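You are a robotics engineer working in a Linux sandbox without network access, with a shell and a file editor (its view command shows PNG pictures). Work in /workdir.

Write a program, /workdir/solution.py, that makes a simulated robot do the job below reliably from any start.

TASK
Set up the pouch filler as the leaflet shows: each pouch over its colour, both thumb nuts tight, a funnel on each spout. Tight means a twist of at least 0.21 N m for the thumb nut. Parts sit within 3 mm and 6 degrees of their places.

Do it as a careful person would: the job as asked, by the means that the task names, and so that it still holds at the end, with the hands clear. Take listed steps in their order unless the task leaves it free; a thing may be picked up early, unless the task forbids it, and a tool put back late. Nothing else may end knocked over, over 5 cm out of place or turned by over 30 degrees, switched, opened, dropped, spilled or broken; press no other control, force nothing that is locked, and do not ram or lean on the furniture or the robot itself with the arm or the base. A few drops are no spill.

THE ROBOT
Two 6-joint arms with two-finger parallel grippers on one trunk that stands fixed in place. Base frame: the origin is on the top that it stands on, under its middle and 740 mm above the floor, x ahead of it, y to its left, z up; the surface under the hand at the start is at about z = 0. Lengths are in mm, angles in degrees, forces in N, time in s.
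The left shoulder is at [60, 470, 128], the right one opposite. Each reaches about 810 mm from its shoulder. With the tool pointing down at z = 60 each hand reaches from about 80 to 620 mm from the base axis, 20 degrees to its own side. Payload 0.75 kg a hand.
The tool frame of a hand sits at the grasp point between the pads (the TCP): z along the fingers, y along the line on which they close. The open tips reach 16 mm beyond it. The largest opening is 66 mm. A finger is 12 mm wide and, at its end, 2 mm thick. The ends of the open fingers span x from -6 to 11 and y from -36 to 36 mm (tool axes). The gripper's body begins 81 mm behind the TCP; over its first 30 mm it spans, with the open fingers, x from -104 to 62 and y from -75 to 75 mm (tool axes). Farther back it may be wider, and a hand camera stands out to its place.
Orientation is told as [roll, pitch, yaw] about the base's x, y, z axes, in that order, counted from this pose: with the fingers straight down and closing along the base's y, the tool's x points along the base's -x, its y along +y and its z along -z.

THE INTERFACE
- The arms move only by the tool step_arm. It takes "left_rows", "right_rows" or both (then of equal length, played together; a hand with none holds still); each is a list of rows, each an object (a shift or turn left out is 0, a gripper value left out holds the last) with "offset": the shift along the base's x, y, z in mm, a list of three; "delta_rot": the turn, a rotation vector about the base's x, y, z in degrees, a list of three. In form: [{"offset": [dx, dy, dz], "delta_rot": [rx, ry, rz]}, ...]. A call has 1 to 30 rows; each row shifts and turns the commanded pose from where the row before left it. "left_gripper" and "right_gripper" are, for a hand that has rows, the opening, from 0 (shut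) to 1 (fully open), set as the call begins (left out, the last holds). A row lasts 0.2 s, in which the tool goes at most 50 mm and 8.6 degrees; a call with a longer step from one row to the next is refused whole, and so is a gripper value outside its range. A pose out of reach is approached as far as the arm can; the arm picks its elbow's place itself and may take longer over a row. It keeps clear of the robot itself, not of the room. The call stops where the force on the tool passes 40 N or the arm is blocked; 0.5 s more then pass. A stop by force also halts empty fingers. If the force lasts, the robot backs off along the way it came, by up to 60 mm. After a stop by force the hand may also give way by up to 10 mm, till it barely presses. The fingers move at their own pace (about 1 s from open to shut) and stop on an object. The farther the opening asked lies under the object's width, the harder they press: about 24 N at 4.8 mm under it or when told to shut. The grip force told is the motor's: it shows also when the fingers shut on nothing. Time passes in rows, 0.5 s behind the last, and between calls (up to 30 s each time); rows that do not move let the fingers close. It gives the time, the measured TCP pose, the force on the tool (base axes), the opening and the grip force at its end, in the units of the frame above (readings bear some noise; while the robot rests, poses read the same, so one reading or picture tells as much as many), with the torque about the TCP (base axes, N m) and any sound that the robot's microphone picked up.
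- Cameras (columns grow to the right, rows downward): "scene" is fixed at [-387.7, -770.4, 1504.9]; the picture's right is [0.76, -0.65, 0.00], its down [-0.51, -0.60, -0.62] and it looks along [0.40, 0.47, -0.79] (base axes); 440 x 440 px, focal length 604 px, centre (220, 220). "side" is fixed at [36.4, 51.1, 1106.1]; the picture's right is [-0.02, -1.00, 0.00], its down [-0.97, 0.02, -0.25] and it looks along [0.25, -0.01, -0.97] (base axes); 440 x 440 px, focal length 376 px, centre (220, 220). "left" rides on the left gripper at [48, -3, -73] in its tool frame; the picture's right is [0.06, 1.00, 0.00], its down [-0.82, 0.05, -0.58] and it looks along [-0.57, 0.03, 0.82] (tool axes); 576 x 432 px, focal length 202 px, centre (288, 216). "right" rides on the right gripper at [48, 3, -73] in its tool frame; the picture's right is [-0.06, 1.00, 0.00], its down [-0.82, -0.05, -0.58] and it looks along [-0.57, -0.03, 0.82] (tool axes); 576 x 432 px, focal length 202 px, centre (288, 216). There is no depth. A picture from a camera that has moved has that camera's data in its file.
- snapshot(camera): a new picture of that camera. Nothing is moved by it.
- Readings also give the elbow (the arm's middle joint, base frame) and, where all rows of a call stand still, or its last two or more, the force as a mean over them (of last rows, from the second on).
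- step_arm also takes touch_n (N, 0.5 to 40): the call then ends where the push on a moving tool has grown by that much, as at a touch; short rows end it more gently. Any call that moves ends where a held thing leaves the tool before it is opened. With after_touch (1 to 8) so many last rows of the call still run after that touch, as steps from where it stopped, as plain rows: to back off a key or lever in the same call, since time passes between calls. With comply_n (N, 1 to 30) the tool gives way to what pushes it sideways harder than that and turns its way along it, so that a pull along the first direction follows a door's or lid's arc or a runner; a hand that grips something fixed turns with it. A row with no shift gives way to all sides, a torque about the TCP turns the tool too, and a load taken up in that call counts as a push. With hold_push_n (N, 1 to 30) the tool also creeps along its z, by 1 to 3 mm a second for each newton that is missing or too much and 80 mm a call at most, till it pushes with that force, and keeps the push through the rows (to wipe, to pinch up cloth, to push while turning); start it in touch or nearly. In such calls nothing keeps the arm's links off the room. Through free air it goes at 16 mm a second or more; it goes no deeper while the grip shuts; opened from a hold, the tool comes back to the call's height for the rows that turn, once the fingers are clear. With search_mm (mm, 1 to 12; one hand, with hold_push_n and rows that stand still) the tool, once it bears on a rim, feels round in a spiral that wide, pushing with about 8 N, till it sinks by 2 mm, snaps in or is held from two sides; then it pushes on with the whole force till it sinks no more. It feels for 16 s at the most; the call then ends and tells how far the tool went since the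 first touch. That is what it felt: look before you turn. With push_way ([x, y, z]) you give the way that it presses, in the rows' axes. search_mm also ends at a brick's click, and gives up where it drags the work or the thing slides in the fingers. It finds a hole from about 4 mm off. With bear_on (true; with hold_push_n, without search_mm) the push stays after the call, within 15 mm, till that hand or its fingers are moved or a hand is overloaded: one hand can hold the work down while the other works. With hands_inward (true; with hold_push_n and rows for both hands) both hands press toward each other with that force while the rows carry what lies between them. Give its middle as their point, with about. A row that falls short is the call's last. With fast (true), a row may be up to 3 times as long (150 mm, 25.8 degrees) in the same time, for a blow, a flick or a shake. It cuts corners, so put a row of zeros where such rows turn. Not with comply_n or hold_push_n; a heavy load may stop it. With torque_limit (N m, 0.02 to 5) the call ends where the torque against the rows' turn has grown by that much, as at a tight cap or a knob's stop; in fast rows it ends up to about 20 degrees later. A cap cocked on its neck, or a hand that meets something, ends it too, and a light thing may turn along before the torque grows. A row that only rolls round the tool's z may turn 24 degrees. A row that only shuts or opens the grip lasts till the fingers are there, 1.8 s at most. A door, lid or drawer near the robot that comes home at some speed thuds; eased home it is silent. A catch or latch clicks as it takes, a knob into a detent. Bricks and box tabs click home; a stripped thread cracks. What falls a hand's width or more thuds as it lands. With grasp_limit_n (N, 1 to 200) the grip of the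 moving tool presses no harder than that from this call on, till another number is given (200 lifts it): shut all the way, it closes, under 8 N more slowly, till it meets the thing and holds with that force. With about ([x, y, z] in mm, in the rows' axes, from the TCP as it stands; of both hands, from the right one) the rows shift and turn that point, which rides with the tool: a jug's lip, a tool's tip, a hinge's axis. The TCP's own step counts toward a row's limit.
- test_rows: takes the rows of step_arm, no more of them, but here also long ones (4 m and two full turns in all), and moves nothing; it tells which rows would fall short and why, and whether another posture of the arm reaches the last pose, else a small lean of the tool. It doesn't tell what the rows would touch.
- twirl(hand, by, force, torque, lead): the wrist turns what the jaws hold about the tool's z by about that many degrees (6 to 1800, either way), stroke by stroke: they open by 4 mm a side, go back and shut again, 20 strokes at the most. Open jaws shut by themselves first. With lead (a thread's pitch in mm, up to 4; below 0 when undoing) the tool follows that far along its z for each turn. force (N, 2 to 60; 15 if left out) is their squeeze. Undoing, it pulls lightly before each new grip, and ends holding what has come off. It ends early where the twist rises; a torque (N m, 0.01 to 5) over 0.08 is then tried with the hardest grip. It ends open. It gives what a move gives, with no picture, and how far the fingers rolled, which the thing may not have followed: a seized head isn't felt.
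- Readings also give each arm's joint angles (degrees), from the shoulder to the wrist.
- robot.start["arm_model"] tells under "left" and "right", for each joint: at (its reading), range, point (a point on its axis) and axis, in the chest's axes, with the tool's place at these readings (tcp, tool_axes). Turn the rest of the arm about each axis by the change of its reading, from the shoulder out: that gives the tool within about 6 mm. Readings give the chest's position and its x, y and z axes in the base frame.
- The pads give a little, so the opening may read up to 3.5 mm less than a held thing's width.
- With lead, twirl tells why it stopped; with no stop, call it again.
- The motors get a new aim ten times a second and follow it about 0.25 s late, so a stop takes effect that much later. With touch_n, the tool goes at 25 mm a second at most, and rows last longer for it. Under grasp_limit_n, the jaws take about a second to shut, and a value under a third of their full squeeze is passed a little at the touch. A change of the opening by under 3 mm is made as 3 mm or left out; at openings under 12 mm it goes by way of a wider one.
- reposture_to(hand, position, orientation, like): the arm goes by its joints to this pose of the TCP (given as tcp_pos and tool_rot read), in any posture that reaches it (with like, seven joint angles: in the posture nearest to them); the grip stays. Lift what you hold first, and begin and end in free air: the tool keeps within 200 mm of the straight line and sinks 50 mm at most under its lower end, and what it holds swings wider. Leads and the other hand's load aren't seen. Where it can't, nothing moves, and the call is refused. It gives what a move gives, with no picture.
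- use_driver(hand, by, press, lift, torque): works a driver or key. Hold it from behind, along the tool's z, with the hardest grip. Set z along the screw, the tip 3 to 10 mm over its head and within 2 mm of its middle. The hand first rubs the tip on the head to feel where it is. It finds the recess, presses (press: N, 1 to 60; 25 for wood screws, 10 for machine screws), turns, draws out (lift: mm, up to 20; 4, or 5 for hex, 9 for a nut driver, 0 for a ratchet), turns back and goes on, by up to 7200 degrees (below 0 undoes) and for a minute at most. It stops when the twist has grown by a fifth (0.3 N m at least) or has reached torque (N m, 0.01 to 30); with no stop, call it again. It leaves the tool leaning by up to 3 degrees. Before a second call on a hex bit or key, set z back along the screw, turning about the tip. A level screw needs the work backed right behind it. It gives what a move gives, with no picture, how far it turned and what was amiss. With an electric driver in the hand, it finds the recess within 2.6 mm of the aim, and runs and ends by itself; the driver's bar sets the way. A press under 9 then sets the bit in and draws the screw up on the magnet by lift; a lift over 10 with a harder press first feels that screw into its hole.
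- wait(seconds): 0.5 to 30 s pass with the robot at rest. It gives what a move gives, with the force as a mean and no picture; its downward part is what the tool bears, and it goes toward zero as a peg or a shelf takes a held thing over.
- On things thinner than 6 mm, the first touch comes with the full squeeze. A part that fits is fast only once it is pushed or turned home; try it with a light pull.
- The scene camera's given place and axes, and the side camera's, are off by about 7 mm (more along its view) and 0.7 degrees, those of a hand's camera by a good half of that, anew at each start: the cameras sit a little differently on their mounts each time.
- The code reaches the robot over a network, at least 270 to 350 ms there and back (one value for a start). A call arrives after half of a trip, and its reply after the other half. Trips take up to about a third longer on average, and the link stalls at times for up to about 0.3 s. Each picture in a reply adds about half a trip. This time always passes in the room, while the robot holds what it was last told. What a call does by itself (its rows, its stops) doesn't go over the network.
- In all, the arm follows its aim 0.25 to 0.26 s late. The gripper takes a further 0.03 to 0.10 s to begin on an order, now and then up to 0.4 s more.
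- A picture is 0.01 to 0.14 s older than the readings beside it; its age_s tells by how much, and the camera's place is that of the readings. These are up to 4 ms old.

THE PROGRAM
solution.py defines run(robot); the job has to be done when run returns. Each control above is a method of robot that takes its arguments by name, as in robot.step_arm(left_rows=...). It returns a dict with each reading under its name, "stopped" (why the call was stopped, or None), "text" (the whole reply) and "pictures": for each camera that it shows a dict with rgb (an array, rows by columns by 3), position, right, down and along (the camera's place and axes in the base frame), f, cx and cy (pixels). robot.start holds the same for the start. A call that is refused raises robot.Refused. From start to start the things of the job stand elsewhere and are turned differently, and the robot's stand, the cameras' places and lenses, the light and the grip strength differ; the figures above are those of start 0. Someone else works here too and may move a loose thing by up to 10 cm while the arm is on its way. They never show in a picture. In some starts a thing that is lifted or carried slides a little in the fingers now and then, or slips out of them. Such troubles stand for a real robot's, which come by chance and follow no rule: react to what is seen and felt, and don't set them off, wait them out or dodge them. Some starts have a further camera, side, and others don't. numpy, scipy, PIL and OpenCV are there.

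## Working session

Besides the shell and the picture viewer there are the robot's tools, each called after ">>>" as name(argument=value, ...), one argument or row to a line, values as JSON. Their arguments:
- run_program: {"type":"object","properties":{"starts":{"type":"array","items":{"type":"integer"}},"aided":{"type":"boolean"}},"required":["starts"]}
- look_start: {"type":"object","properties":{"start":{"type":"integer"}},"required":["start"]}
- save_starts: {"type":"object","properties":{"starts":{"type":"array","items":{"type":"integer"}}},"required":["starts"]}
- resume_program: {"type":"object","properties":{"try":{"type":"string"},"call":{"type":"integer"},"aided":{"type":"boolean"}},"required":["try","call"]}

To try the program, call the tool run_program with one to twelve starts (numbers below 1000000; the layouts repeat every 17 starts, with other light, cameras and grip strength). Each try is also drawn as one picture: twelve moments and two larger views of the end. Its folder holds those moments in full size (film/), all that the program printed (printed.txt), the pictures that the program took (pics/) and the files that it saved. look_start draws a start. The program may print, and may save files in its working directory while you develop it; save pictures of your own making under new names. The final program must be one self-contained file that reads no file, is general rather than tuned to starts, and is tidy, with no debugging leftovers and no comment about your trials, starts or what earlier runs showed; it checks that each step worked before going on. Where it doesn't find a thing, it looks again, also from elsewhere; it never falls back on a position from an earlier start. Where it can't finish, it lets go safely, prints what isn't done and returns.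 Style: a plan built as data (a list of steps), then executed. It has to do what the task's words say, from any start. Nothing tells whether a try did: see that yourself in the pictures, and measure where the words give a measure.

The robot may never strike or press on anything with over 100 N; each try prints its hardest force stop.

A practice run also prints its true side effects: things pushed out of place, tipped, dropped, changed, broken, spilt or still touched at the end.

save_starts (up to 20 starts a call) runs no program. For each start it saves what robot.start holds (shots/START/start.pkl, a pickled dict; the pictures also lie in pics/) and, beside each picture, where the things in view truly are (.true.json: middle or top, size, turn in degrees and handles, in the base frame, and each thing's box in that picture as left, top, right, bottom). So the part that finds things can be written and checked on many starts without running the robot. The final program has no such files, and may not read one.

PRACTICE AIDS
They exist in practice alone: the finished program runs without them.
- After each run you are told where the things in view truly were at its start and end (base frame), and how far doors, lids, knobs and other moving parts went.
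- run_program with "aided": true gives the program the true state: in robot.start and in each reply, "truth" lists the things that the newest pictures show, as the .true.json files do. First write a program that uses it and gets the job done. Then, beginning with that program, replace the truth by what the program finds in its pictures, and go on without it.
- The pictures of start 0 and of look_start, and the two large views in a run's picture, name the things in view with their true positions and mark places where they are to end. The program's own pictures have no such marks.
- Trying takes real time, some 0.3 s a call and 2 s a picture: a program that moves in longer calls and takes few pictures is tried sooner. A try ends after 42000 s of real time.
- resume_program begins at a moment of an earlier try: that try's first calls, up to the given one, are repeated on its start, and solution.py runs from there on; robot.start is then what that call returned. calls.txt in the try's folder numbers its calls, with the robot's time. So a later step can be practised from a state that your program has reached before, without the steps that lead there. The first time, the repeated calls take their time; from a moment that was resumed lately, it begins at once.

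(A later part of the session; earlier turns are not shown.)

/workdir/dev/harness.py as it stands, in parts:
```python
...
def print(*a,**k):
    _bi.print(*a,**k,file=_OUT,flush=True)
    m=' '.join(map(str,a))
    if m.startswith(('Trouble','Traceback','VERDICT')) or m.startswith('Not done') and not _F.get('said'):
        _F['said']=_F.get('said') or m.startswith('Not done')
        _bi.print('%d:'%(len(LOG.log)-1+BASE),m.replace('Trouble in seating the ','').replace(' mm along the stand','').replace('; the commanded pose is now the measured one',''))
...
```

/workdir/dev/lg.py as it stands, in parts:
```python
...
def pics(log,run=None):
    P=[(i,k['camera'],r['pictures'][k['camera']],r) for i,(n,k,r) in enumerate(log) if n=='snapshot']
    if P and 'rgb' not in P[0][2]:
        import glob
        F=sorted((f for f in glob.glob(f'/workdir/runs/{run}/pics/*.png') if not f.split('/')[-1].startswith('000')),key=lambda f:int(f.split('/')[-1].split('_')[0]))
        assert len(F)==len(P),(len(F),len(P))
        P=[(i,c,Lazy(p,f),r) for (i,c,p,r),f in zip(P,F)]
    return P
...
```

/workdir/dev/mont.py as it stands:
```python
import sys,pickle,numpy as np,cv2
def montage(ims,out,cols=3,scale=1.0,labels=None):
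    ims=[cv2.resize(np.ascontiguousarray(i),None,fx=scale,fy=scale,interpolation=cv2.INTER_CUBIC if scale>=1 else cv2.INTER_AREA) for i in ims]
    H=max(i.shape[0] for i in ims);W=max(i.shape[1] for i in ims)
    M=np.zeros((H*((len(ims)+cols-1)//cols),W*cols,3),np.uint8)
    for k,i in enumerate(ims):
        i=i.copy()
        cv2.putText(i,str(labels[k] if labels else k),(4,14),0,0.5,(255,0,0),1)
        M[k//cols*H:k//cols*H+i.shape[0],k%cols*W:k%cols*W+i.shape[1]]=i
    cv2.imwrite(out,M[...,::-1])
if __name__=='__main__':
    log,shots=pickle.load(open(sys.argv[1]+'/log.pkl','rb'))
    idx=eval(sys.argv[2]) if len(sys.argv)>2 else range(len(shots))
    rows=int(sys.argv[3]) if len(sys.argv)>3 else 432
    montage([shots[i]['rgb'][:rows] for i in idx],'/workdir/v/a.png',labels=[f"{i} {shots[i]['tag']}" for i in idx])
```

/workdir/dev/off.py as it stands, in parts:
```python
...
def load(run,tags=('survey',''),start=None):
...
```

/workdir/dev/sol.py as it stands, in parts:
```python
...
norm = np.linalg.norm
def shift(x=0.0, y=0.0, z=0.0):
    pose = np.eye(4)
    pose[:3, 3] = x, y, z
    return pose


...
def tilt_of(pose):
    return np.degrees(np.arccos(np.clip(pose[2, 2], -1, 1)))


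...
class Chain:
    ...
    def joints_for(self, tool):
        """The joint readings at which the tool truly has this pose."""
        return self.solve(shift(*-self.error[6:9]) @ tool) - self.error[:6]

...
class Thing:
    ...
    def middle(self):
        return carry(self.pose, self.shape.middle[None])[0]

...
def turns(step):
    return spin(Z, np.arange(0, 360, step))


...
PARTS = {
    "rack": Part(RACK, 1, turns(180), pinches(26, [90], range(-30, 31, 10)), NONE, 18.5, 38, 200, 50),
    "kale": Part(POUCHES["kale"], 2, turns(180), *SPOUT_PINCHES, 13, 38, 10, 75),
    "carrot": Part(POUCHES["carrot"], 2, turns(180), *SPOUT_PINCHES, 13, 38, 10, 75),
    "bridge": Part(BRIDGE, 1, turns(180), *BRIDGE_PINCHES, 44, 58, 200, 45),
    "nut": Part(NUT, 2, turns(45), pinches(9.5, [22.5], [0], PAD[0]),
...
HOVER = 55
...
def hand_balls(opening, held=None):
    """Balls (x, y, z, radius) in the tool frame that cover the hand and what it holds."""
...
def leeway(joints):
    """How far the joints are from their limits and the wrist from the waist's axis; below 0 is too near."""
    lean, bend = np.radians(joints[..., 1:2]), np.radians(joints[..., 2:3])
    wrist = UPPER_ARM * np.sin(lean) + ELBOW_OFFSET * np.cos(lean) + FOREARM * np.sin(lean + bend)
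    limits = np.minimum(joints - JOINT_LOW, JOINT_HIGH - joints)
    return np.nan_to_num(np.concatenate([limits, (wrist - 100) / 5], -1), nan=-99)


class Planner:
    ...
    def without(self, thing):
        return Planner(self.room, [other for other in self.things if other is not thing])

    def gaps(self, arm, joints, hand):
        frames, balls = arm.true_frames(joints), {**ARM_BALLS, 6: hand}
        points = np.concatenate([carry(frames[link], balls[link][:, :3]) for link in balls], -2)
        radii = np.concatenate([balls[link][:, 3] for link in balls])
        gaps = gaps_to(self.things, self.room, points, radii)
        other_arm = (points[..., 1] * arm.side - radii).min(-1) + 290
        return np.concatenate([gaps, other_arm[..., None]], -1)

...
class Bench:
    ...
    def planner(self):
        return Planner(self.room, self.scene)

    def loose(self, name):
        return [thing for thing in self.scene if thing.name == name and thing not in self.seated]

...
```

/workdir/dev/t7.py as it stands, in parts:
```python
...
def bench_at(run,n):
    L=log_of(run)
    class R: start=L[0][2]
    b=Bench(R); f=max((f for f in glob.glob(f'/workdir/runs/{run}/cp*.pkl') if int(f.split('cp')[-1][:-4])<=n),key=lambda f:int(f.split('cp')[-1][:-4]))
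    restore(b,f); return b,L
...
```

```bash
cd /workdir/dev; cat tracing.py harness.py mk.sh o.sh t7.py t11.py tm.py lg.py ed.py
```

```text
TR=[]
def draw(v,scene,k=1,reach=2.5):
    im=cv2.resize(v.image[...,:3].astype(np.uint8),None,fx=k,fy=k,interpolation=cv2.INTER_CUBIC)
    for t in scene+v.fingers:
        if t.bearer not in(None,v.arm) or t.name=='leaflet': continue
        m=v.match(t,scene,reach)
        if m:
            for p,f,o in zip(v.project(m.points)[0],m.found,m.offsets):
                cv2.circle(im,tuple(np.round(((p+.5)*k-.5)*8).astype(int)),7 if k>1 else 5,(0,255,0) if f and abs(o)<.7 else (255,255,0) if f else (255,0,0),-1,shift=3)
    return im
TN={'funnel':'small funnel','kale':'kale pouch','carrot':'carrot pouch'}
def err(t,p):
    mid=carry(p,t.shape.middle[None])[0]
    c=[x for x in LOG.truth or [] if TN.get(t.name,t.name) in x['name']]
    if not c: return ''
    c=min(c,key=lambda x:norm(x['centre']-mid)); d=(heading_of(p)-c['yaw']+90)%180-90
    return ' e%s y%.1f t%.1f/%s'%((mid-c['centre']-GAUGE).round(1),d if t.shape.period>45 else 0,tilt_of(p),c['tilt'])
GAUGE=np.zeros(3)
def trace(bench,view,*things):
    out=''; tag=__import__('sys')._getframe(2).f_code.co_name
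    if tag=='views_of': return
    if tag=='seat' or tag=='measure': things=(max([bench.stand,*bench.seated],key=lambda t:support([view],bench.scene,t)[1]),)+things
    for t in things:
        if t: out+=' %s s%.2f/%d'%(t.name,*support([view],bench.scene,t))+err(t,view.tool@t.pose if t.bearer else t.pose)
    n=len(LOG.log)-1+BASE; print(' %d %s'%(n,tag),out,'slip',view.arm.slip.round(1))
    cv2.imwrite('t%03d_%s.jpg'%(n,tag),draw(view,bench.scene,2)[...,::-1])
def trace_survey(t,share,size):
    if share<.6: print('  survey',t.name,t.middle.round(),'%.2f/%d'%(share,size))
def trace_scene(b):
    global GAUGE
    c=[x for e in LOG.log if isinstance(e[2],dict) for x in e[2].get('truth') or [] if 'stand' in x['name']]
    if c and b.stand: GAUGE=np.r_[(b.stand.middle-c[-1]['centre'])[:2],0]
    print('scene',*['%s%s%s'%(t.name[:3],t.middle[:2].round().astype(int),'T%d'%tilt_of(t.pose) if tilt_of(t.pose)>3 else '') for t in b.scene if t not in b.seated and t.name in KINDS],'gauge',GAUGE[:2].round(1))
BASE=0
def checkpoint(b,plan):
    n=len(LOG.log)-1+BASE; i=lambda t:b.scene.index(t) if t in b.scene else None
    D=dict(n=n,gauge=GAUGE,arms=[{k:v for k,v in a.__dict__.items() if k not in('robot','held')} for a in b.arms],busy=b.busy and b.busy.hand,
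      scene=[(t.name,t.pose,t.shape.corners if t.name=='leaflet' else None) for t in b.scene],seated={i(t):p for t,p in b.seated.items()},
      room={k:v for k,v in b.room.__dict__.items() if k!='leaflets'},plan=[(s.name,i(getattr(s,'thing',None))) for s in plan])
    _pk.dump(D,open('cp%03d.pkl'%n,'wb')); print('cp',n,end=' ')
def restore(b,path=None):
    global GAUGE,BASE
    D=_pk.load(open(path or RESUME,'rb')); GAUGE=D['gauge']; BASE=D['n']
    for a,d in zip(b.arms,D['arms']): a.__dict__.update(d)
    b.busy=next((a for a in b.arms if a.hand==D['busy']),None)
    b.scene=[Thing(n,Shape(('pale',c)) if n=='leaflet' else KINDS[n][0],p) for n,p,c in D['scene']]
    b.seated={b.scene[i]:p for i,p in D['seated'].items()}; b.stand=b.loose('stand')[0]
    b.room=Room.__new__(Room); b.room.__dict__.update(D['room'])
    plan=make_plan(['carrot','carrot','kale','kale'])
    for s,(n,i) in zip(plan,D['plan']): s.thing=None if i is None else b.scene[i]
    return b,plan
FINDS=[]
def trace_find(scored): FINDS[:]=sorted(scored,key=lambda x:-x[0])


import pickle as _pk, time as _time, traceback as _tb, builtins as _bi
np.set_printoptions(precision=2,suppress=True,linewidth=170)
_OUT=open('out.txt','w')
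def print(*a,**k):
    _bi.print(*a,**k,file=_OUT,flush=True)
    m=' '.join(map(str,a))
    if m.startswith(('Trouble','Traceback','VERDICT')) or m.startswith('Not done') and not _F.get('said'):
        _F['said']=_F.get('said') or m.startswith('Not done')
        _bi.print('%d:'%(len(LOG.log)-1+BASE),m.replace('Trouble in seating the ','').replace(' mm along the stand','').replace('; the commanded pose is now the measured one',''))
class Logged:
    def __init__(s,robot):
        s._r=robot; s.start=robot.start; s.Refused=robot.Refused; s.log=[('start',{},robot.start)]; s.truth={}
    def __getattr__(s,n):
        f=getattr(s._r,n)
        def g(**k):
            try: r=f(**k)
            except s.Refused as e:
                s.log.append((n,k,str(e))); raise
            s.log.append((n,k,{**r,'pictures':{c:{a:b for a,b in p.items() if a!='rgb'} for c,p in (r.get('pictures') or {}).items()}}))
            if r.get('truth'): s.truth=r['truth']
            return r
        return g
def verdict(T):
    st=[t for t in T if 'stand' in t['name']]
    if not st: return ''
    S=shift(*st[0]['centre'][:2],0)@spin(Z,st[0]['yaw']%180); out=[]
    for t in T:
        k=[k for k in ('rack','bridge','pouch','nut','small funnel') if k in t['name']]
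        if not k: continue
        k=k[0]; p=carry(inv(S),np.array([t['centre']]))[0]
        xs={'rack':[0],'bridge':[0],'nut':[-150,150]}.get(k,SLOTS_X); x=min(xs,key=lambda x:abs(x-p[0]))
        d=p-(x,0,{'rack':28,'bridge':124,'pouch':72,'nut':139}.get(k,148)); y=(t['yaw']-st[0]['yaw']+90*(k=='pouch')+90)%180-90 if k in('rack','bridge','pouch') else 0
        out.append('%s%.1f%s%s'%(k[-6:][0],norm(d),'y%d'%y if abs(y)>1 else '','t%d'%t['tilt'] if t['tilt']>1 else ''))
    return ' '.join(out)
_play=Arm.play; _F=dict(thing=None,left=0,rng=None,n=0)
def _faulty(s,poses,opening=None,**o):
    if FAULTS and s.held and opening is None:
        rng=_F['rng']=_F['rng'] or np.random.default_rng(int(abs(LOG.start['left_tcp_pos'][1]*1000+LOG.start['right_tcp_pos'][0]*10))+FAULTS[2])
        if _F['thing']!=id(s.held.pose) and _F['thing'] is not s.held or _F.get('free'):
            _F.update(thing=s.held,free=False,left=int(rng.integers(2,13)) if rng.random()<FAULTS[0] and _F['n']<FAULTS[1] else -1)
        _F['left']-=1
        if _F['left']==0:
            _F['n']+=1; _play(s,poses[:int(rng.integers(1,len(poses)+1))]); _play(s,[s.aim]*3,min(s.opening+16,66)); _play(s,[s.aim]*3,0)
            raise Trouble('INJECTED drop of %s at %s'%(s.held.name,(s.tool@s.held.pose)[:3,3].round()))
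    if not s.held: _F['free']=True
    return _play(s,poses,opening,**o)
Arm.play=_faulty
_run=run
def run(robot):
    r=Logged(robot); globals()['LOG']=r; t0=_time.process_time()
    try: _run(r)
    except Exception: print('Traceback',_tb.format_exc()[-900:])
    finally: _pk.dump(r.log,open('log.pkl','wb'))
    print('VERDICT',verdict(r.truth),'cpu %.0f'%(_time.process_time()-t0))
#!/bin/bash
# mk.sh - : only sol.py ; mk.sh final ; mk.sh dbg [run cp] 
cd /workdir/dev
( cat src/*.py tracing.py; echo "RESUME=None"; echo "import pickle as _pk" ) > sol.py
case "$1" in
 final) cat src/*.py | grep -v '#D$' > ../solution.py;;
 dbg) ( cat src/*.py tracing.py; if [ -n "$2" ]; then printf "RESUME='/workdir/runs/$2/cp%03d.pkl'\n" $3; else echo "RESUME=None"; fi; echo "FAULTS=${FAULTS:-None}"; cat harness.py ) > ../solution.py;;
esac
#!/bin/bash
# o.sh RUN from to : part of out.txt
awk -v a=$2 -v b=$3 '{n=0; if(match($0,/^ [0-9]+ /)) n=$1; if(match($0,/^cp [0-9]+/)) n=$2; if(n) c=n; if(c>=a && c<=b) print}' /workdir/runs/$1/out.txt | sed 's/  */ /g; s/\[ /[/g; s/ \]/]/g' | cut -c1-${4:-200}
from lg import *
import glob
def bench_at(run,n):
    L=log_of(run)
    class R: start=L[0][2]
    b=Bench(R); f=max((f for f in glob.glob(f'/workdir/runs/{run}/cp*.pkl') if int(f.split('cp')[-1][:-4])<=n),key=lambda f:int(f.split('cp')[-1][:-4]))
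    restore(b,f); return b,L
def views_in(b,L,a,z,run):
    A={x.hand:x for x in b.arms}
    return [View(A[c],p,r[c+'_gripper_width'] if c+'_gripper_width' in r else 66) for i,c,p,r in pics(L,run) if a<=i<=z]
if __name__=='__main__':
  for run,n,z,slot in (('018_start0',477,533,0),('018_start3',278,335,1)):
    b,L=bench_at(run,n); V=views_in(b,L,n,z,run); print(len(V))
    tgt=b.stand.pose@shift(SLOTS_X[slot],0,55)@spin(Z,90)
    T=[t for t in L[z-2][2].get('truth') or L[z-3][2]['truth'] if 'carrot' in t['name']]; print([(t['centre'],t['tilt'],t['yaw']) for t in T],sol.GAUGE)
    t=min(b.loose('carrot'),key=lambda t:abs(t.pose[1,3]-(-37 if slot==0 else -314))); b.forget(t)
    t0=time.time(); P=tumbles(V,b.scene,t.shape,tgt); print(time.time()-t0)
    F=find(V,b.scene,'carrot',t.shape,1,P); print(time.time()-t0)
    for m,x in sol.FINDS[:14]: print('%.0f'%m,x.middle.round(),'%.0f %.0f'%(tilt_of(x.pose),heading_of(x.pose)),np.round(support(V,b.scene,x),2))
    print(len(sol.FINDS))
from t7 import *
from t12 import first_views
b,L=bench_at('020_start34',680)
b2,plan=restore(b,'/workdir/runs/020_start34/cp680.pkl')
step=next(s for s in plan if not s.done(b)); t0=time.time()
m,f=next_move(b,plan,step); print(m.thing.name,m.cost,m.arm.hand,f,(inv(m.thing.pose)@m.pick)[:3,3].round(),m.target[:3,3].round(2),time.time()-t0)
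for run in '020_start37','020_start34','020_start41':
    b,V,T=first_views(run); t0=time.time(); print(b.calibrate(V)); b.interpret(V); print([b.lacking(n) for n in KINDS],[a.error[6:9] for a in b.arms],time.time()-t0)
import sys,glob,cv2
from mont import montage
run=sys.argv[1]; F=sorted(glob.glob(f'/workdir/runs/{run}/t*.jpg'))
ns=[int(x) for x in sys.argv[2].split(',')]
F=[f for f in F if int(f.split('/t')[-1].split('_')[0]) in ns]
box=eval(sys.argv[3]) if len(sys.argv)>3 else (0,0,576,432); sc=float(sys.argv[4]) if len(sys.argv)>4 else .5
montage([cv2.imread(f)[2*box[1]:2*box[3],2*box[0]:2*box[2],::-1] for f in F],'/workdir/v/a.png',min(3,len(F)),sc,[f.split('/')[-1] for f in F])
import pickle,sys,time,os
os.system('/workdir/dev/mk.sh -')
from sol import *
import sol
from mont import montage
np.set_printoptions(precision=2,suppress=True,linewidth=170)
def log_of(run): return pickle.load(open(f'/workdir/runs/{run}/log.pkl','rb'))
def pics(log,run=None):
    P=[(i,k['camera'],r['pictures'][k['camera']],r) for i,(n,k,r) in enumerate(log) if n=='snapshot']
    if P and 'rgb' not in P[0][2]:
        import glob
        F=sorted((f for f in glob.glob(f'/workdir/runs/{run}/pics/*.png') if not f.split('/')[-1].startswith('000')),key=lambda f:int(f.split('/')[-1].split('_')[0]))
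        assert len(F)==len(P),(len(F),len(P))
        P=[(i,c,Lazy(p,f),r) for (i,c,p,r),f in zip(P,F)]
    return P
class Lazy(dict):
    def __init__(s,p,f): super().__init__(p); s.f=f
    def __missing__(s,k): return cv2.imread(s.f)[...,::-1].copy()
def sub(f,*pairs):
    p='/workdir/dev/'+(f if f.endswith('.py') else 'src/'+[x for x in __import__('os').listdir('/workdir/dev/src') if x.startswith(f+'_')][0]); s=open(p).read()
    for a,b in zip(pairs[::2],pairs[1::2]):
        assert s.count(a)==1,(s.count(a),a)
        s=s.replace(a,b)
    open(p,'w').write(s)
```

```bash
cd /workdir/dev; ls /workdir/runs/021_start43 | grep -v '^t[0-9]' | tr '\n' ' '; ./o.sh 021_start43 0 330 170 | head -90
```

```text
calls.txt cp053.pkl cp126.pkl cp159.pkl cp249.pkl cp281.pkl cp310.pkl cp345.pkl cp433.pkl cp522.pkl cp555.pkl cp582.pkl cp611.pkl cp641.pkl cp672.pkl cp700.pkl cp729.pkl cp756.pkl film film.png log.pkl out.txt pics printed.txt solution.py scene bri[203 46] sta[354 132] rac[283 469] hol[441 401] kal[211 -210] kal[471 -224] car[455 -141] car[337 -233] nut[478 -1] nut[567 -133] fun[570 397] fun[103 282] fun[4
greenness [-3.69 -4.73 8.62 8.05]
cp 53 RELAY nut left 3.3 [478. -1.] [503. 172.] lean 20>20 tilt 0>0
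 59 approach nut s0.77/28 e[1.5 1.4 0.3] y0.0 t0.0/0 slip [0.3 0. -0.6 -0.2 0.1 -0.]
 62 approach nut s0.87/29 e[1.5 1.5 0.5] y0.0 t0.0/0 slip [0.5 -0.6 -0.4 -0.1 -0.1 -0.]
 65 approach nut s0.87/30 e[1.3 1.8 0.6] y0.0 t0.0/0 slip [0.1 -0.4 -0.1 -0.1 -0. 0.]
Trouble in seating the rack at +0 mm along the stand: the fingers did not get around the nut
scene bri[203 46] sta[354 132] rac[283 469] hol[441 401] kal[211 -210] kal[471 -224] car[455 -141] car[337 -233] nut[478 -1] nut[568 -133] fun[569 397] fun[103 282] fun[4
cp 126 RELAY nut left 3.3 [478. -1.] [503. 172.] lean 20>20 tilt 0>0
 132 approach nut s0.75/28 e[1.8 1.5 0.4] y0.0 t0.0/0 slip [0.3 -0.2 -0.4 -0.2 0. -0.1]
 135 approach nut s0.84/29 e[1.4 1.7 0.6] y0.0 t0.0/0 slip [0.1 -0.7 -0.3 -0.1 -0. 0.]
 138 approach nut s0.87/30 e[1.5 1.8 0.8] y0.0 t0.0/0 slip [0.4 -0.1 -0.1 -0.1 -0.1 -0.]
 gripped 27.7 [-0.3 0.6 -2.] 33.2
 145 pick nut s0.94/16 e[1.4 2.6 1.7] y0.0 t0.9/1 slip [-0.1 0.2 0.3 -0.2 0.1 -0.]
 148 put_down nut s0.94/16 e[-1.3 2.5 1.3] y0.0 t0.5/0 slip [0.6 -0.4 0. -0. -0. -0.1]
 158 put_down nut s0.87/29 e[-1.7 3.2 -0.2] y0.0 t0.0/0 slip [0.1 0.2 -1.7 0. -0. -0.]
cp 159 STEP rack left 1.1 [287. 469.] [358. 133.] lean 0>0 tilt 0>0
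 164 approach rack s0.99/91 e[-5.6 -1. -0.1] y1.1 t0.0/0 slip [-0.4 -0.9 -0.1 0. 0.2 0.1]
 166 approach rack s0.96/74 e[-5.8 -0.9 0.] y1.1 t0.0/0 slip [-0.5 -0.7 0.1 0.1 0.2 0.1]
 168 approach rack s0.97/59 e[-5.8 -0.9 -0.2] y1.1 t0.0/0 slip [-0.8 -0.6 -0.1 0.1 0.1 0.]
 gripped 16.5 [0.6 -0.3 -0.] 33.3
 175 pick rack s0.93/29 e[-4.8 -1. -1.2] y1.0 t0.4/0 slip [0.2 -0.2 -1.1 0. 0.1 -0.]
Trouble in seating the rack at +0 mm along the stand: INJECTED drop of rack at [351. 273. 230.]
 survey holder [441. 401. 6.] 0.46/285
scene bri[203 46] sta[354 132] hol[441 401] kal[211 -210] kal[471 -224] car[455 -141] car[337 -233] nut[504 170] nut[568 -133] fun[569 396] fun[103 282] fun[401 566] fun[
cp 249 RELAY nut left 0.1 [504. 170.] [472. 108.] lean 0>0 tilt 0>0
 254 approach nut s0.81/26 e[-0.8 3.3 0.2] y0.0 t0.0/0 slip [0. -0. -1.1 -0. 0. 0.]
 257 approach nut s0.73/27 e[-0.6 3.2 0.2] y0.0 t0.0/0 slip [-0. 0. -1. 0. -0. -0.]
 260 approach nut s0.76/28 e[-0.7 3.6 0.3] y0.0 t0.0/0 slip [0. -0. -1. -0. -0. 0.]
 gripped 27.6 [0.6 -0.2 -0.1] 32.8
 follow nut 0.71>0.88 [1.4 -0. -0.7 0.2 -0.6 0.9]
 268 pick nut s0.88/16 e[-0.9 2.5 1.3] y0.0 t0.5/0 slip [0. 0. 0. 0. 0. 0.]
 270 put_down nut s0.82/16 e[1.7 1.4 0.5] y0.0 t0.3/1 slip [0.4 0.4 -0.3 -0. -0. -0.1]
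 280 put_down nut s0.72/27 e[0.7 1.7 -0.2] y0.0 t0.0/0 slip [-0.1 0.6 -1.2 -0. 0.1 -0.1]
cp 281 RELAY nut left 2.0 [473. 106.] [216. 300.] lean 0>0 tilt 0>0
 284 approach nut s0.96/26 e[-0.2 1.3 -0.1] y0.0 t0.0/0 slip [0.1 -0.8 -1. 0. 0. 0.]
 286 approach nut s0.86/27 e[-0.7 1.9 0.1] y0.0 t0.0/0 slip [0. -0.1 -1.6 -0. -0. -0.]
 289 approach nut s0.83/28 e[-0.8 2. 0.2] y0.0 t0.0/0 slip [0. -0. -1.3 -0. -0. 0.]
 gripped 27.6 [0.3 -0.5 0.4] 33.5
 296 pick nut s0.88/16 e[-0.4 2.7 2.4] y0.0 t0.2/0 slip [-0. 0.1 -0.1 0. -0. -0.]
 299 put_down nut s0.94/16 e[-2. -2.1 0.7] y0.0 t0.8/0 slip [-0.8 0.8 -0.6 -0.1 0.1 -0.]
 309 put_down nut s0.73/27 e[-2.3 -1.6 -0.3] y0.0 t0.0/0 slip [-1.2 0.5 -0.7 -0.2 0. -0.]
cp 310 RELAY funnel left 1.0 [566. 399.] [313. 368.] lean 0>0 tilt 0>0
 316 approach funnel s0.80/49 e[-4. 2.5 1.4] y0.0 t0.0/0 slip [-0.5 -0.5 0.6 0.3 0. -0.1]
 319 approach funnel s0.89/51 e[-3.8 2.5 1.4] y0.0 t0.0/0 slip [-0.8 -0.2 -0.1 0.3 -0.1 -0.2]
 322 approach funnel s0.96/52 e[-3.7 2.2 1.6] y0.0 t0.0/0 slip [-0.7 -0.4 0.4 0.2 -0.1 -0.2]
 gripped 51.1 [-0.2 1.7 -1.4] 33.1
 follow funnel 0.36>0.87 [1.8 0.1 -0.1 -0.2 0.1 -0.4]
 330 pick funnel s0.88/48 e[-2.7 2.9 0.7] y0.0 t0.6/0 slip [0.9 -0. -0.2 0.3 0.1 0.]
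```

View /workdir/start0/pics/000_scene.png

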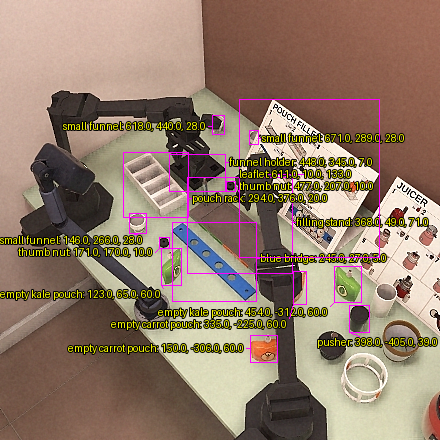

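```bash
cd /workdir/dev; ls /workdir/runs/021_start43/film; cat > /tmp/a.py <<'E'
from t7 import *
run='021_start43'
b,L=bench_at(run,249)
P=[(i,c,p) for i,c,p,r in pics(L,run) if 175<i<250]
print([(i,c) for i,c,p in P])
montage([p['rgb'] for i,c,p in P[-8:-2]],'/workdir/v/a.png',3,.8,[str(i) for i,c,p in P[-8:-2]])
for i in (174,176,177,178,179,180,190,248):
    r=L[i][2]
    if isinstance(r,dict): print(i,L[i][0],[t for t in r.get('truth') or [] if 'rack' in t['name']])
E
cp /tmp/a.py t15.py; python3 t15.py
```

```text
00_0s.png
01_41s.png
02_93s.png
03_157s.png
04_224s.png
05_317s.png
06_500s.png
07_691s.png
08_854s.png
09_997s.png
10_1232s.png
11_1389s.png
[(186, 'left'), (188, 'left'), (190, 'left'), (192, 'left'), (194, 'left'), (196, 'left'), (198, 'left'), (200, 'left'), (202, 'left'), (204, 'left'), (206, 'left'), (208, 'left'), (211, 'right'), (213, 'right'), (215, 'right'), (217, 'right'), (219, 'right'), (221, 'right'), (223, 'right'), (225, 'right'), (227, 'right'), (229, 'right'), (231, 'right'), (233, 'right'), (235, 'right'), (237, 'right'), (241, 'left'), (243, 'left'), (245, 'left'), (247, 'left'), (249, 'left')]
174 step_arm [{'name': 'pouch rack', 'centre': [289.0, 464.0, 75.0], 'size': [236.0, 103.0, 40.0], 'yaw': -88.0, 'tilt': 0, 'foot_top_z': [54.0, 95.0]}]
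176 step_arm [{'name': 'pouch rack', 'centre': [289.0, 436.0, 214.0], 'size': [236.0, 103.0, 40.0], 'yaw': -94.0, 'tilt': 8, 'foot_top_z': [179.0, 248.0]}]
177 step_arm [{'name': 'pouch rack', 'centre': [355.0, 268.0, 250.0], 'size': [236.0, 103.0, 40.0], 'yaw': -94.0, 'tilt': 3, 'foot_top_z': [224.0, 275.0]}]
178 step_arm [{'name': 'pouch rack', 'centre': [437.0, 308.0, 68.0], 'size': [236.0, 103.0, 40.0], 'yaw': -115.0, 'tilt': 79, 'foot_top_z': [14.0, 123.0]}]
179 step_arm [{'name': 'pouch rack', 'centre': [446.0, 303.0, 66.0], 'size': [236.0, 103.0, 40.0], 'yaw': -115.0, 'tilt': 90, 'foot_top_z': [14.0, 117.0]}]
180 step_arm [{'name': 'pouch rack', 'centre': [446.0, 303.0, 66.0], 'size': [236.0, 103.0, 40.0], 'yaw': -115.0, 'tilt': 90, 'foot_top_z': [14.0, 117.0]}]
190 snapshot [{'name': 'pouch rack', 'centre': [446.0, 303.0, 66.0], 'size': [236.0, 103.0, 40.0], 'yaw': -115.0, 'tilt': 90, 'foot_top_z': [14.0, 117.0]}]
248 step_arm [{'name': 'pouch rack', 'centre': [446.0, 303.0, 66.0], 'size': [236.0, 103.0, 40.0], 'yaw': -115.0, 'tilt': 90, 'foot_top_z': [14.0, 117.0]}]
```

View /workdir/v/a.png

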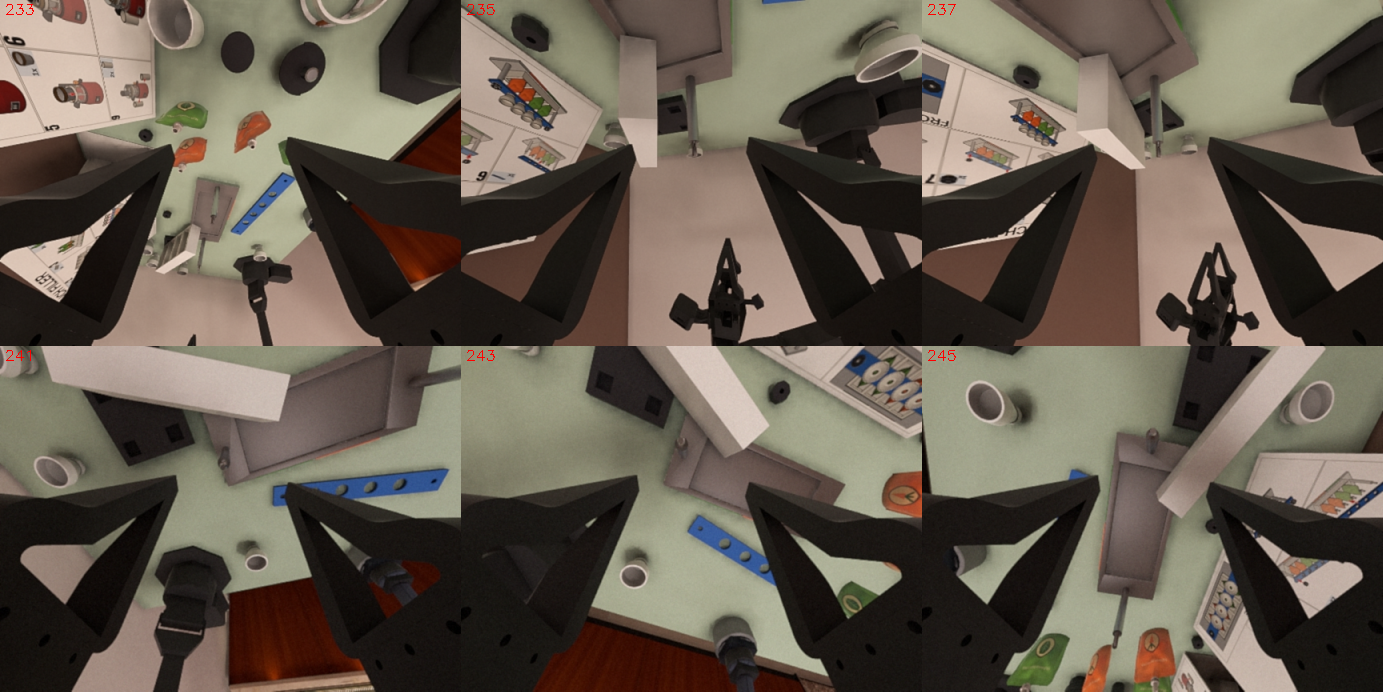

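```bash
cd /workdir/dev; cat > t15.py <<'E'
from t7 import *
def why(run,n,name):
    b,L=bench_at(run,n)
    for t in b.loose(name):
        if tilt_of(t.pose)<20: continue
        print(run,name,t.pose[:3,3].round(),'axis',t.pose[:3,2],'x',t.pose[:3,0],'back',b.room.back,'side',b.room.side)
        part=PARTS[name]; pl=b.planner.without(t); G=np.concatenate([part.grasps,part.spares])
        tools=(t.pose@part.turns[:,None]@G).reshape(-1,4,4)
        for arm in b.arms:
            J=np.stack([arm.joints_for(shift(z=z)@tools) for z in np.linspace(0,HOVER,4)],-2)
            sp=leeway(J).min(-2).min(-1); lev=(abs(tools[:,2,1])<.2)&(tools[:,2,2]<.1); fit=(sp>0)&lev
            print(arm.hand,len(tools),'level',lev.sum(),'reach',fit.sum())
            if fit.any():
                g=pl.gaps(arm,J[fit],hand_balls(part.opening)).min(-2); names=['table','walls']+[x.name for x in pl.things]+['other']
                for k in np.argsort(-g.min(-1))[:5]: print('   ',names[g[k].argmin()],g[k].min().round(1),'z',tools[fit][k][:3,2],'y',tools[fit][k][:3,1])
    print([ (t.name,t.middle.round()) for t in b.scene if t not in b.seated])
    return b,L
b,L=why('021_start46',819,'carrot')
b,L=why('021_start48',923,'funnel')
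E
python3 t15.py; ./o.sh 021_start50 0 300 170 | head -40; ./o.sh 021_start53 585 610 170
```

```text
021_start46 carrot [ 466. -234.   19.] axis [ 1.    0.   -0.01] x [-0.  1. -0.] back 752.0 side 608.0
left 594 level 48 reach 0
right 594 level 48 reach 6
    leaflet -4.9 z [ 0.33 -0.   -0.94] y [-0.  1. -0.]
    leaflet -5.2 z [ 0.16 -0.   -0.99] y [-0.  1. -0.]
    leaflet -5.6 z [ 0.33 -0.   -0.94] y [ 0. -1.  0.]
    leaflet -5.8 z [ 0.16 -0.   -0.99] y [ 0. -1.  0.]
    leaflet -5.8 z [-0.01 -0.   -1.  ] y [ 0. -1.  0.]
[('bridge', array([195., -14.,   5.])), ('leaflet', array([ 648., -474.,  132.])), ('leaflet', array([656.,  -2., 132.])), ('stand', array([362.,  -1.,  70.])), ('holder', array([443., 289.,   6.])), ('nut', array([483., 150.,   9.])), ('funnel', array([400., 249.,  32.])), ('funnel', array([483., 401.,  27.])), ('funnel', array([565., 294.,  28.])), ('funnel', array([650., 289.,  28.])), ('nut', array([239., -56.,  11.])), ('carrot', array([ 525., -234.,   19.]))]
021_start48 funnel [631. 262.  13.] axis [ 0.8  -0.51  0.32] x [-0.17 -0.7  -0.69] back 752.0 side 604.0
left 864 level 38 reach 8
    leaflet -28.1 z [ 0.73 -0.44 -0.52] y [0.53 0.85 0.03]
    leaflet -29.9 z [ 0.73 -0.44 -0.52] y [-0.53 -0.85 -0.03]
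    leaflet -30.1 z [ 0.65 -0.38 -0.66] y [0.53 0.85 0.03]
    leaflet -31.3 z [ 0.65 -0.38 -0.66] y [-0.53 -0.85 -0.03]
    leaflet -32.4 z [ 0.54 -0.31 -0.78] y [0.53 0.85 0.03]
right 864 level 38 reach 0
[('leaflet', array([ 648., -476.,  132.])), ('leaflet', array([656.,  16., 132.])), ('stand', array([352.,  13.,  70.])), ('holder', array([453., 298.,   7.])), ('funnel', array([654., 247.,  21.]))]
scene bri[221 5] sta[349 11] rac[105 263] hol[447 297] kal[491 -301] kal[66 -150] car[236 -286] car[397 -277] nut[490 -54] nut[347 218] fun[405 255] fun[280 408] fun[573 
greenness [-2.63 -3.03 4.86 4.74]
cp 53 RELAY bridge left 1.5 [221. 5.] [184. -20.] lean 15>15 tilt 0>0
 58 approach bridge s0.97/100 e[-0.1 -0.2 -0.1] y0.1 t0.0/0 slip [-0.4 1.6 -0.8 0. -0.2 0.1]
 60 approach bridge s0.97/99 e[-0.1 0.1 -0.] y0.1 t0.0/0 slip [-0.2 1.7 -1.1 0. -0.1 0.1]
 63 approach bridge s0.96/99 e[-0.3 -0.1 0.1] y0.1 t0.0/0 slip [-0.2 1.3 -1. 0. -0.1 0.1]
 gripped 43.4 [0.2 1.6 0.1] 30.9
 follow bridge 0.74>0.95 [-1.3 0. -1. -0.3 -1.4 -0.2]
 70 pick bridge s0.95/90 e[-0.1 -0.9 -0.1] y0.4 t1.3/1 slip [-0.2 0.6 -0.9 0. -0.1 -0.]
 72 put_down bridge s0.95/90 e[0.6 -0.6 -0.4] y0.1 t0.7/1 slip [0.2 1.1 -0.9 0.1 -0.1 -0.]
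 82 put_down bridge s0.97/100 e[-0.2 -0.5 -0.3] y0.1 t0.0/0 slip [0.2 1. -1.4 0. -0.1 -0.]
cp 83 RELAY nut right 2.8 [490. -54.] [120. -52.] lean 15>15 tilt 0>0
 88 approach nut s0.97/27 e[-0.3 0.9 -0.3] y0.0 t0.0/0 slip [0. 0. -1.6 0. 0. 0.]
 90 approach nut s0.97/29 e[-0.3 0.8 -0.2] y0.0 t0.0/0 slip [0. 0. -1.4 0. 0. -0.]
 92 approach nut s0.97/29 e[-0.3 0.9 -0.1] y0.0 t0.0/0 slip [-0. -0. -1. 0.1 -0. 0.]
 gripped 27.7 [1.6 -0.6 3.] 30.9
 102 pick nut s0.94/16 e[1.3 1.6 0.1] y0.0 t0.4/0 slip [0. 0. 0. 0. 0. 0.]
 105 put_down nut s0.94/16 e[0.5 -1.2 -1.] y0.0 t0.4/0 slip [1.7 0.2 0. 0.1 0.5 -0.1]
 115 put_down nut s0.77/29 e[1.1 -1.9 0.1] y0.0 t0.0/0 slip [1.7 0.2 -0.9 -0.1 0.4 -0.1]
cp 116 RELAY nut left 6.8 [352. 220.] [124. 46.] lean 5>5 tilt 0>0
 124 approach nut s0.96/25 e[-2.3 -0.4 -0.1] y0.0 t0.0/0 slip [-0.2 -0.9 0.7 -0. 0.3 0.]
 126 approach nut s0.96/26 e[-1.9 0.1 0.6] y0.0 t0.0/0 slip [0.6 -0.1 0.6 -0.1 0.4 -0.]
 128 approach nut s0.96/27 e[-1.9 -0.3 1.] y0.0 t0.0/0 slip [0.8 -0.3 0.7 -0.3 0.3 0.]
 gripped 27.7 [0.5 0.2 -0.5] 31.0
 135 pick nut s0.89/8 e[-2.8 -0.3 1.9] y0.0 t0.4/0 slip [-0.2 -0.4 0.6 -0.1 0.2 0.]
 140 put_down nut s0.87/14 e[-0.8 -2.6 1.5] y0.0 t0.8/0 slip [0.7 -1.5 -1.1 0.5 -0.1 0.3]
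 150 put_down nut s0.93/26 e[0.1 -2.9 -0.2] y0.0 t0.0/0 slip [0.7 -1.5 -1.3 0.4 -0.1 0.4]
cp 151 STEP rack left 1.9 [105. 262.] [349. 11.] lean 20>20 tilt 0>0
 155 approach rack s0.88/71 e[-2.5 -1.9 0.2] y0.2 t0.0/0 slip [0.1 -0. 0.1 0.2 -0.1 0.]
 157 approach rack s0.78/36 e[-2.8 -2.2 0.2] y0.3 t0.0/0 slip [0. 0. 0.2 0.1 -0.1 -0.]
 follow rack 0.46>0.50 kept
 160 approach rack s0.46/27 e[-3.1 -2.8 0.2] y0.4 t0.0/0 slip [0. 0.1 0.1 0. -0.1 -0.]
Trouble in seating the rack at +0 mm along the stand: the rack is no longer where it was seen
scene bri[184 -21] sta[350 10] rac[105 262] hol[447 298] kal[491 -302] kal[66 -150] car[235 -286] car[397 -277] nut[118 -52] nut[122 46] fun[406 255] fun[280 408] fun[573
cp 214 STEP rack left 1.9 [105. 261.] [349. 10.] lean 20>20 tilt 0>0
 219 approach rack s0.87/70 e[-2.2 -1.8 0.3] y0.3 t0.0/0 slip [0. -0. 0.1 0.2 -0.1 0.]
 221 approach rack s0.74/37 e[-2.8 -1.8 0.2] y0.3 t0.0/0 slip [0.1 -0. 0.3 0.2 -0.1 0.]
 follow rack 0.46>0.46 kept
 224 approach rack s0.46/27 e[-3.2 -2.4 0.2] y0.5 t0.0/0 slip [0.1 0.1 -0.1 0. -0. -0.]
Trouble in seating the rack at +0 mm along the stand: the rack is no longer where it was seen
 585 approach bridge s0.97/98 e[-3.4 1.1 0.] y0.1 t0.1/0 slip [-0.4 0.4 -1.3 -0.2 -0. 0.1]
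 587 approach bridge s0.96/98 e[-2.8 1.3 -0.1] y0.2 t0.1/0 slip [-0.1 0.7 -1.7 -0.2 -0.1 0.1]
 gripped 43.5 [0.2 0.2 -0.6] 28.8
 594 pick bridge s0.93/87 e[-2.3 0.6 -0.1] y-0.5 t0.5/0 slip [-0.3 0.3 -1.1 -0. 0.2 0.1]
 599 seat stand s0.00/0 e[0. 0. -1.1] y-0.8 t0.1/0 bridge s0.90/87 e[-1. -0.4 -1.] y-0.0 t0.5/0 slip [-0.6 -1.3 -1.2 0.2 -0. -0.2]
 602 seat carrot s0.00/2 e[-1.3 0.7 -1.2] y-1.1 t0.1/0 bridge s0.88/87 e[-0.7 0.3 -0.8] y-0.8 t0.1/0 slip [-0.3 -1.2 -0.9 0.2 -0.1 -0.1]
Trouble in seating the bridge at +0 mm along the stand: the stand is no longer where it was seen
 608 put_down bridge s0.93/87 e[-2.6 -1.1 -0.1] y-0.5 t0.3/0 slip [0. 0. 0. 0. 0. 0.]
```

```bash
cd /workdir/dev; python3 tm.py 021_start50 155,157,160 "(0,0,576,432)" 0.5; cp /workdir/v/a.png /workdir/v/b.png; python3 tm.py 021_start53 594,599,602 "(0,0,576,432)" 0.5
```

```text
(no output)
```

View /workdir/v/b.png

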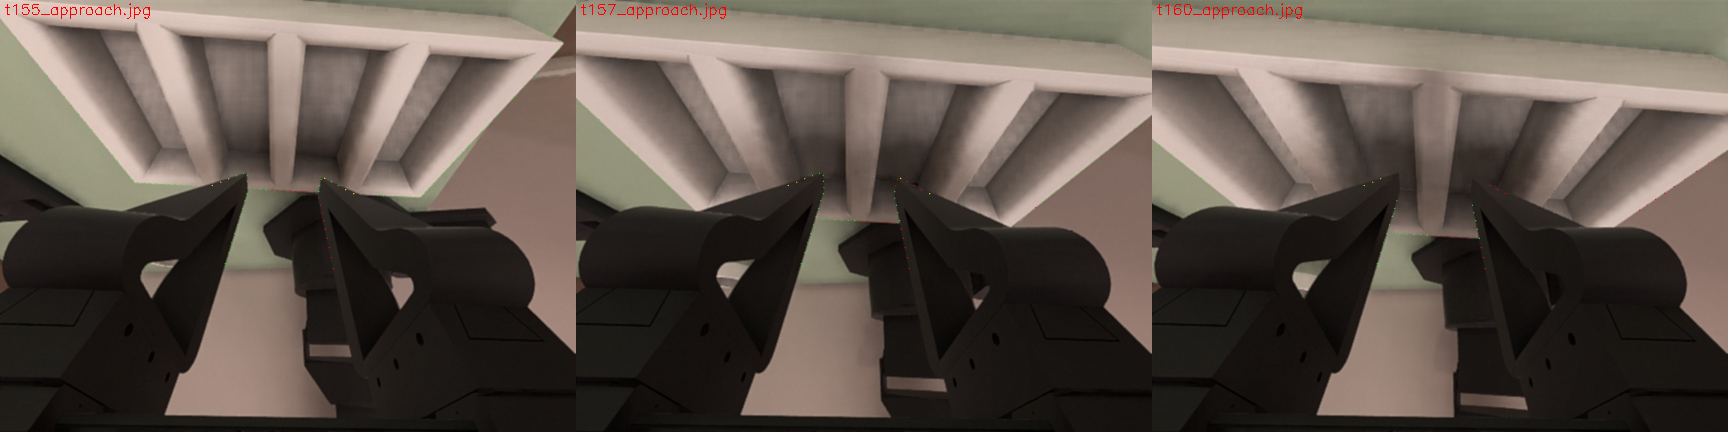

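View /workdir/v/a.png

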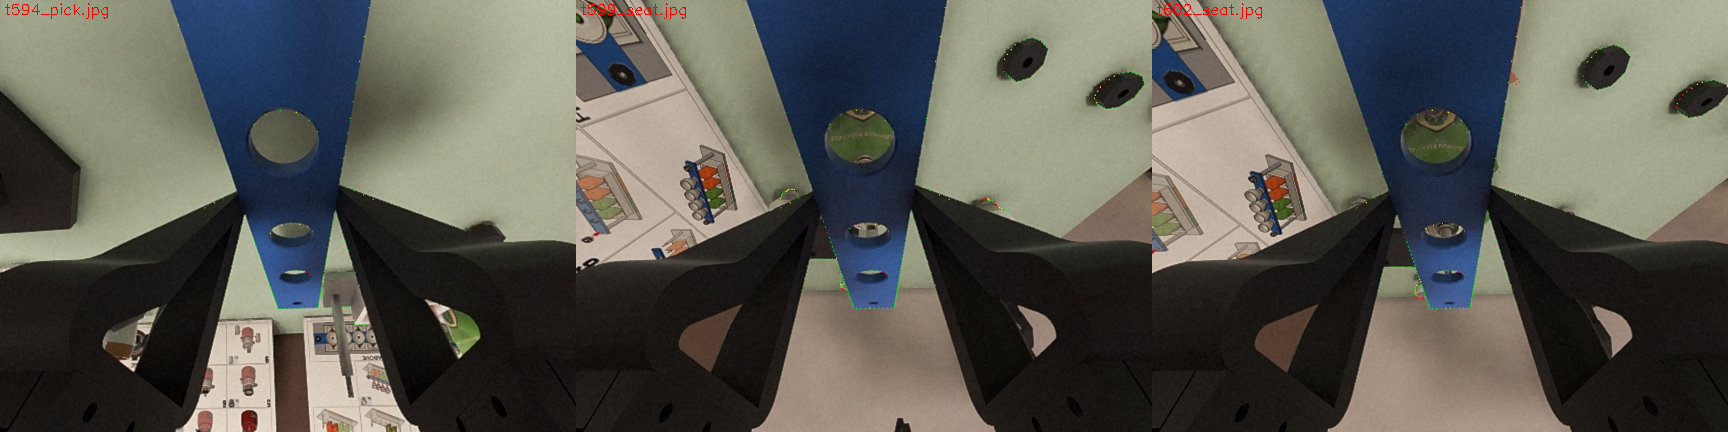

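```bash
cd /workdir/dev; cat > t16.py <<'E'
import pickle,glob,re,numpy as np,sys
np.set_printoptions(precision=0,suppress=True)
for d in sorted(glob.glob('/workdir/runs/%s*'%(sys.argv[1] if len(sys.argv)>1 else '0'))):
    try: L=pickle.load(open(d+'/log.pkl','rb')); txt=open(d+'/printed.txt').read()
    except Exception as e: continue
    for m in re.finditer(r'^(\d+): (\w+)[^\n]*?(INJECTED drop of (\w+)|left the tool|left the fingers|slipped)',txt,re.M):
        n=int(m[1]); name=m[4] or m[2]
        if n>=len(L): continue
        key={'funnel':'small funnel'}.get(name,name)
        T=lambda i:[t for t in (L[i][2].get('truth') or []) if key in t['name']] if isinstance(L[i][2],dict) else []
        out=open(d+'/out.txt').read()
        k=n-(3 if m[4] else 1)
        while k>0 and not T(k): k-=1
        z=min(n+40,len(L)-1)
        while z>0 and not T(z): z-=1
        A,B=T(k),T(z)
        ch=[b for b in B if min(np.linalg.norm(np.subtract(a['centre'],b['centre'])) for a in A)>6]
        fr=[a for a in A if min(np.linalg.norm(np.subtract(a['centre'],b['centre'])) for b in B)>6]
        print(d[-11:],n,'INJ' if m[4] else 'nat',name,[np.array(a['centre']) for a in fr],'->',[(np.array(b['centre']),b['tilt']) for b in ch])
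E
python3 t16.py | sed 's/array(//g; s/\.//g; s/  */ /g; s/[()]//g'
```

```text
/018_start0 477 nat Trouble [] -> []
/018_start3 278 nat Trouble [] -> []
019_start19 108 INJ nut [[220, -16, 18]] -> [[221, -14, 10], 0]
019_start19 200 INJ rack [[310, 9, 261]] -> [[323, -7, 34], 0]
019_start19 482 INJ kale [[369, 23, 110]] -> [[369, 22, 72], 0]
019_start19 657 nat Trouble [] -> []
019_start19 753 nat Trouble [] -> []
019_start22 106 nat Trouble [] -> []
019_start22 326 INJ kale [[354, 99, 111]] -> [[356, 96, 72], 0]
019_start22 644 INJ carrot [[ 340, -234, 73]] -> [[ 354, -221, 60], 0]
019_start22 860 nat Trouble [] -> []
019_start22 998 INJ nut [[151, 46, 22]] -> [[149, 44, 10], 0]
019_start27 301 nat Trouble [] -> []
020_start34 192 nat Trouble [] -> []
020_start34 277 nat Trouble [] -> []
020_start34 607 nat Trouble [] -> []
020_start36 72 nat Trouble [] -> []
020_start36 171 nat Trouble [] -> []
020_start38 816 nat Trouble [] -> []
020_start39 328 nat Trouble [] -> []
021_start43 179 INJ rack [[289, 436, 214]] -> [[446, 303, 66], 90]
021_start43 368 INJ funnel [[319, 361, 36]] -> [[318, 362, 28], 0]
021_start43 457 INJ funnel [[320, 361, 38]] -> [[317, 360, 28], 0]
021_start44 144 INJ nut [[ 475, -115, 42]] -> [[ 475, -115, 10], 0]
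021_start44 330 INJ kale [[345, 35, 99]] -> [[348, 35, 72], 0]
021_start44 442 INJ kale [[347, 34, 83]] -> [[477, 111, 60], 0]
021_start45 381 INJ nut [[369, 139, 146]] -> [[313, 206, 10], 0]
021_start45 479 INJ nut [[369, 137, 161]] -> [[247, 140, 10], 0]
021_start46 73 nat rack [] -> []
021_start46 211 INJ kale [[ 273, -317, 248], [ 403, -329, 60]] -> [[ 391, -277, 15], 99, [ 438, -399, 15], 99]
021_start47 145 INJ nut [[ 246, -275, 17]] -> [[ 246, -274, 10], 0]
021_start47 555 INJ nut [[354, 133, 153]] -> [[351, 136, 144], 47]
021_start47 557 nat nut [] -> []
021_start47 779 INJ nut [[ 244, -275, 23]] -> [[ 243, -276, 10], 0]
021_start48 378 INJ nut [[346, 159, 182]] -> [[346, 160, 146], 0]
021_start48 858 INJ funnel [[575, 292, 84]] -> [[649, 244, 20], 72]
021_start49 77 INJ bridge [[118, 70, 21]] -> [[118, 74, 5], 0]
021_start49 188 INJ nut [[215, 73, 27]] -> [[219, 70, 10], 0]
021_start49 319 INJ rack [[363, -10, 76]] -> [[365, -11, 28], 0]
021_start50 363 nat rack [] -> []
021_start50 619 INJ carrot [[347, -77, 127]] -> [[364, -91, 76], 45]
021_start50 969 INJ bridge [[349, 11, 175]] -> [[348, 9, 124], 0]
021_start50 1068 INJ nut [[322, 152, 223]] -> [[344, 159, 146], 0]
021_start51 192 INJ kale [[366, 133, 109]] -> [[365, 134, 72], 0]
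021_start51 463 INJ bridge [[369, 48, 160]] -> [[368, 49, 124], 0]
021_start53 114 INJ nut [[222, -17, 30]] -> [[220, -14, 10], 0]
021_start53 286 INJ kale [[368, 21, 146]] -> [[366, 21, 72], 0]
021_start53 464 INJ carrot [[ 440, -112, 222]] -> [[373, -93, 72], 0]
021_start54 197 INJ rack [[354, -14, 77]] -> [[244, 362, 20], 0]
```

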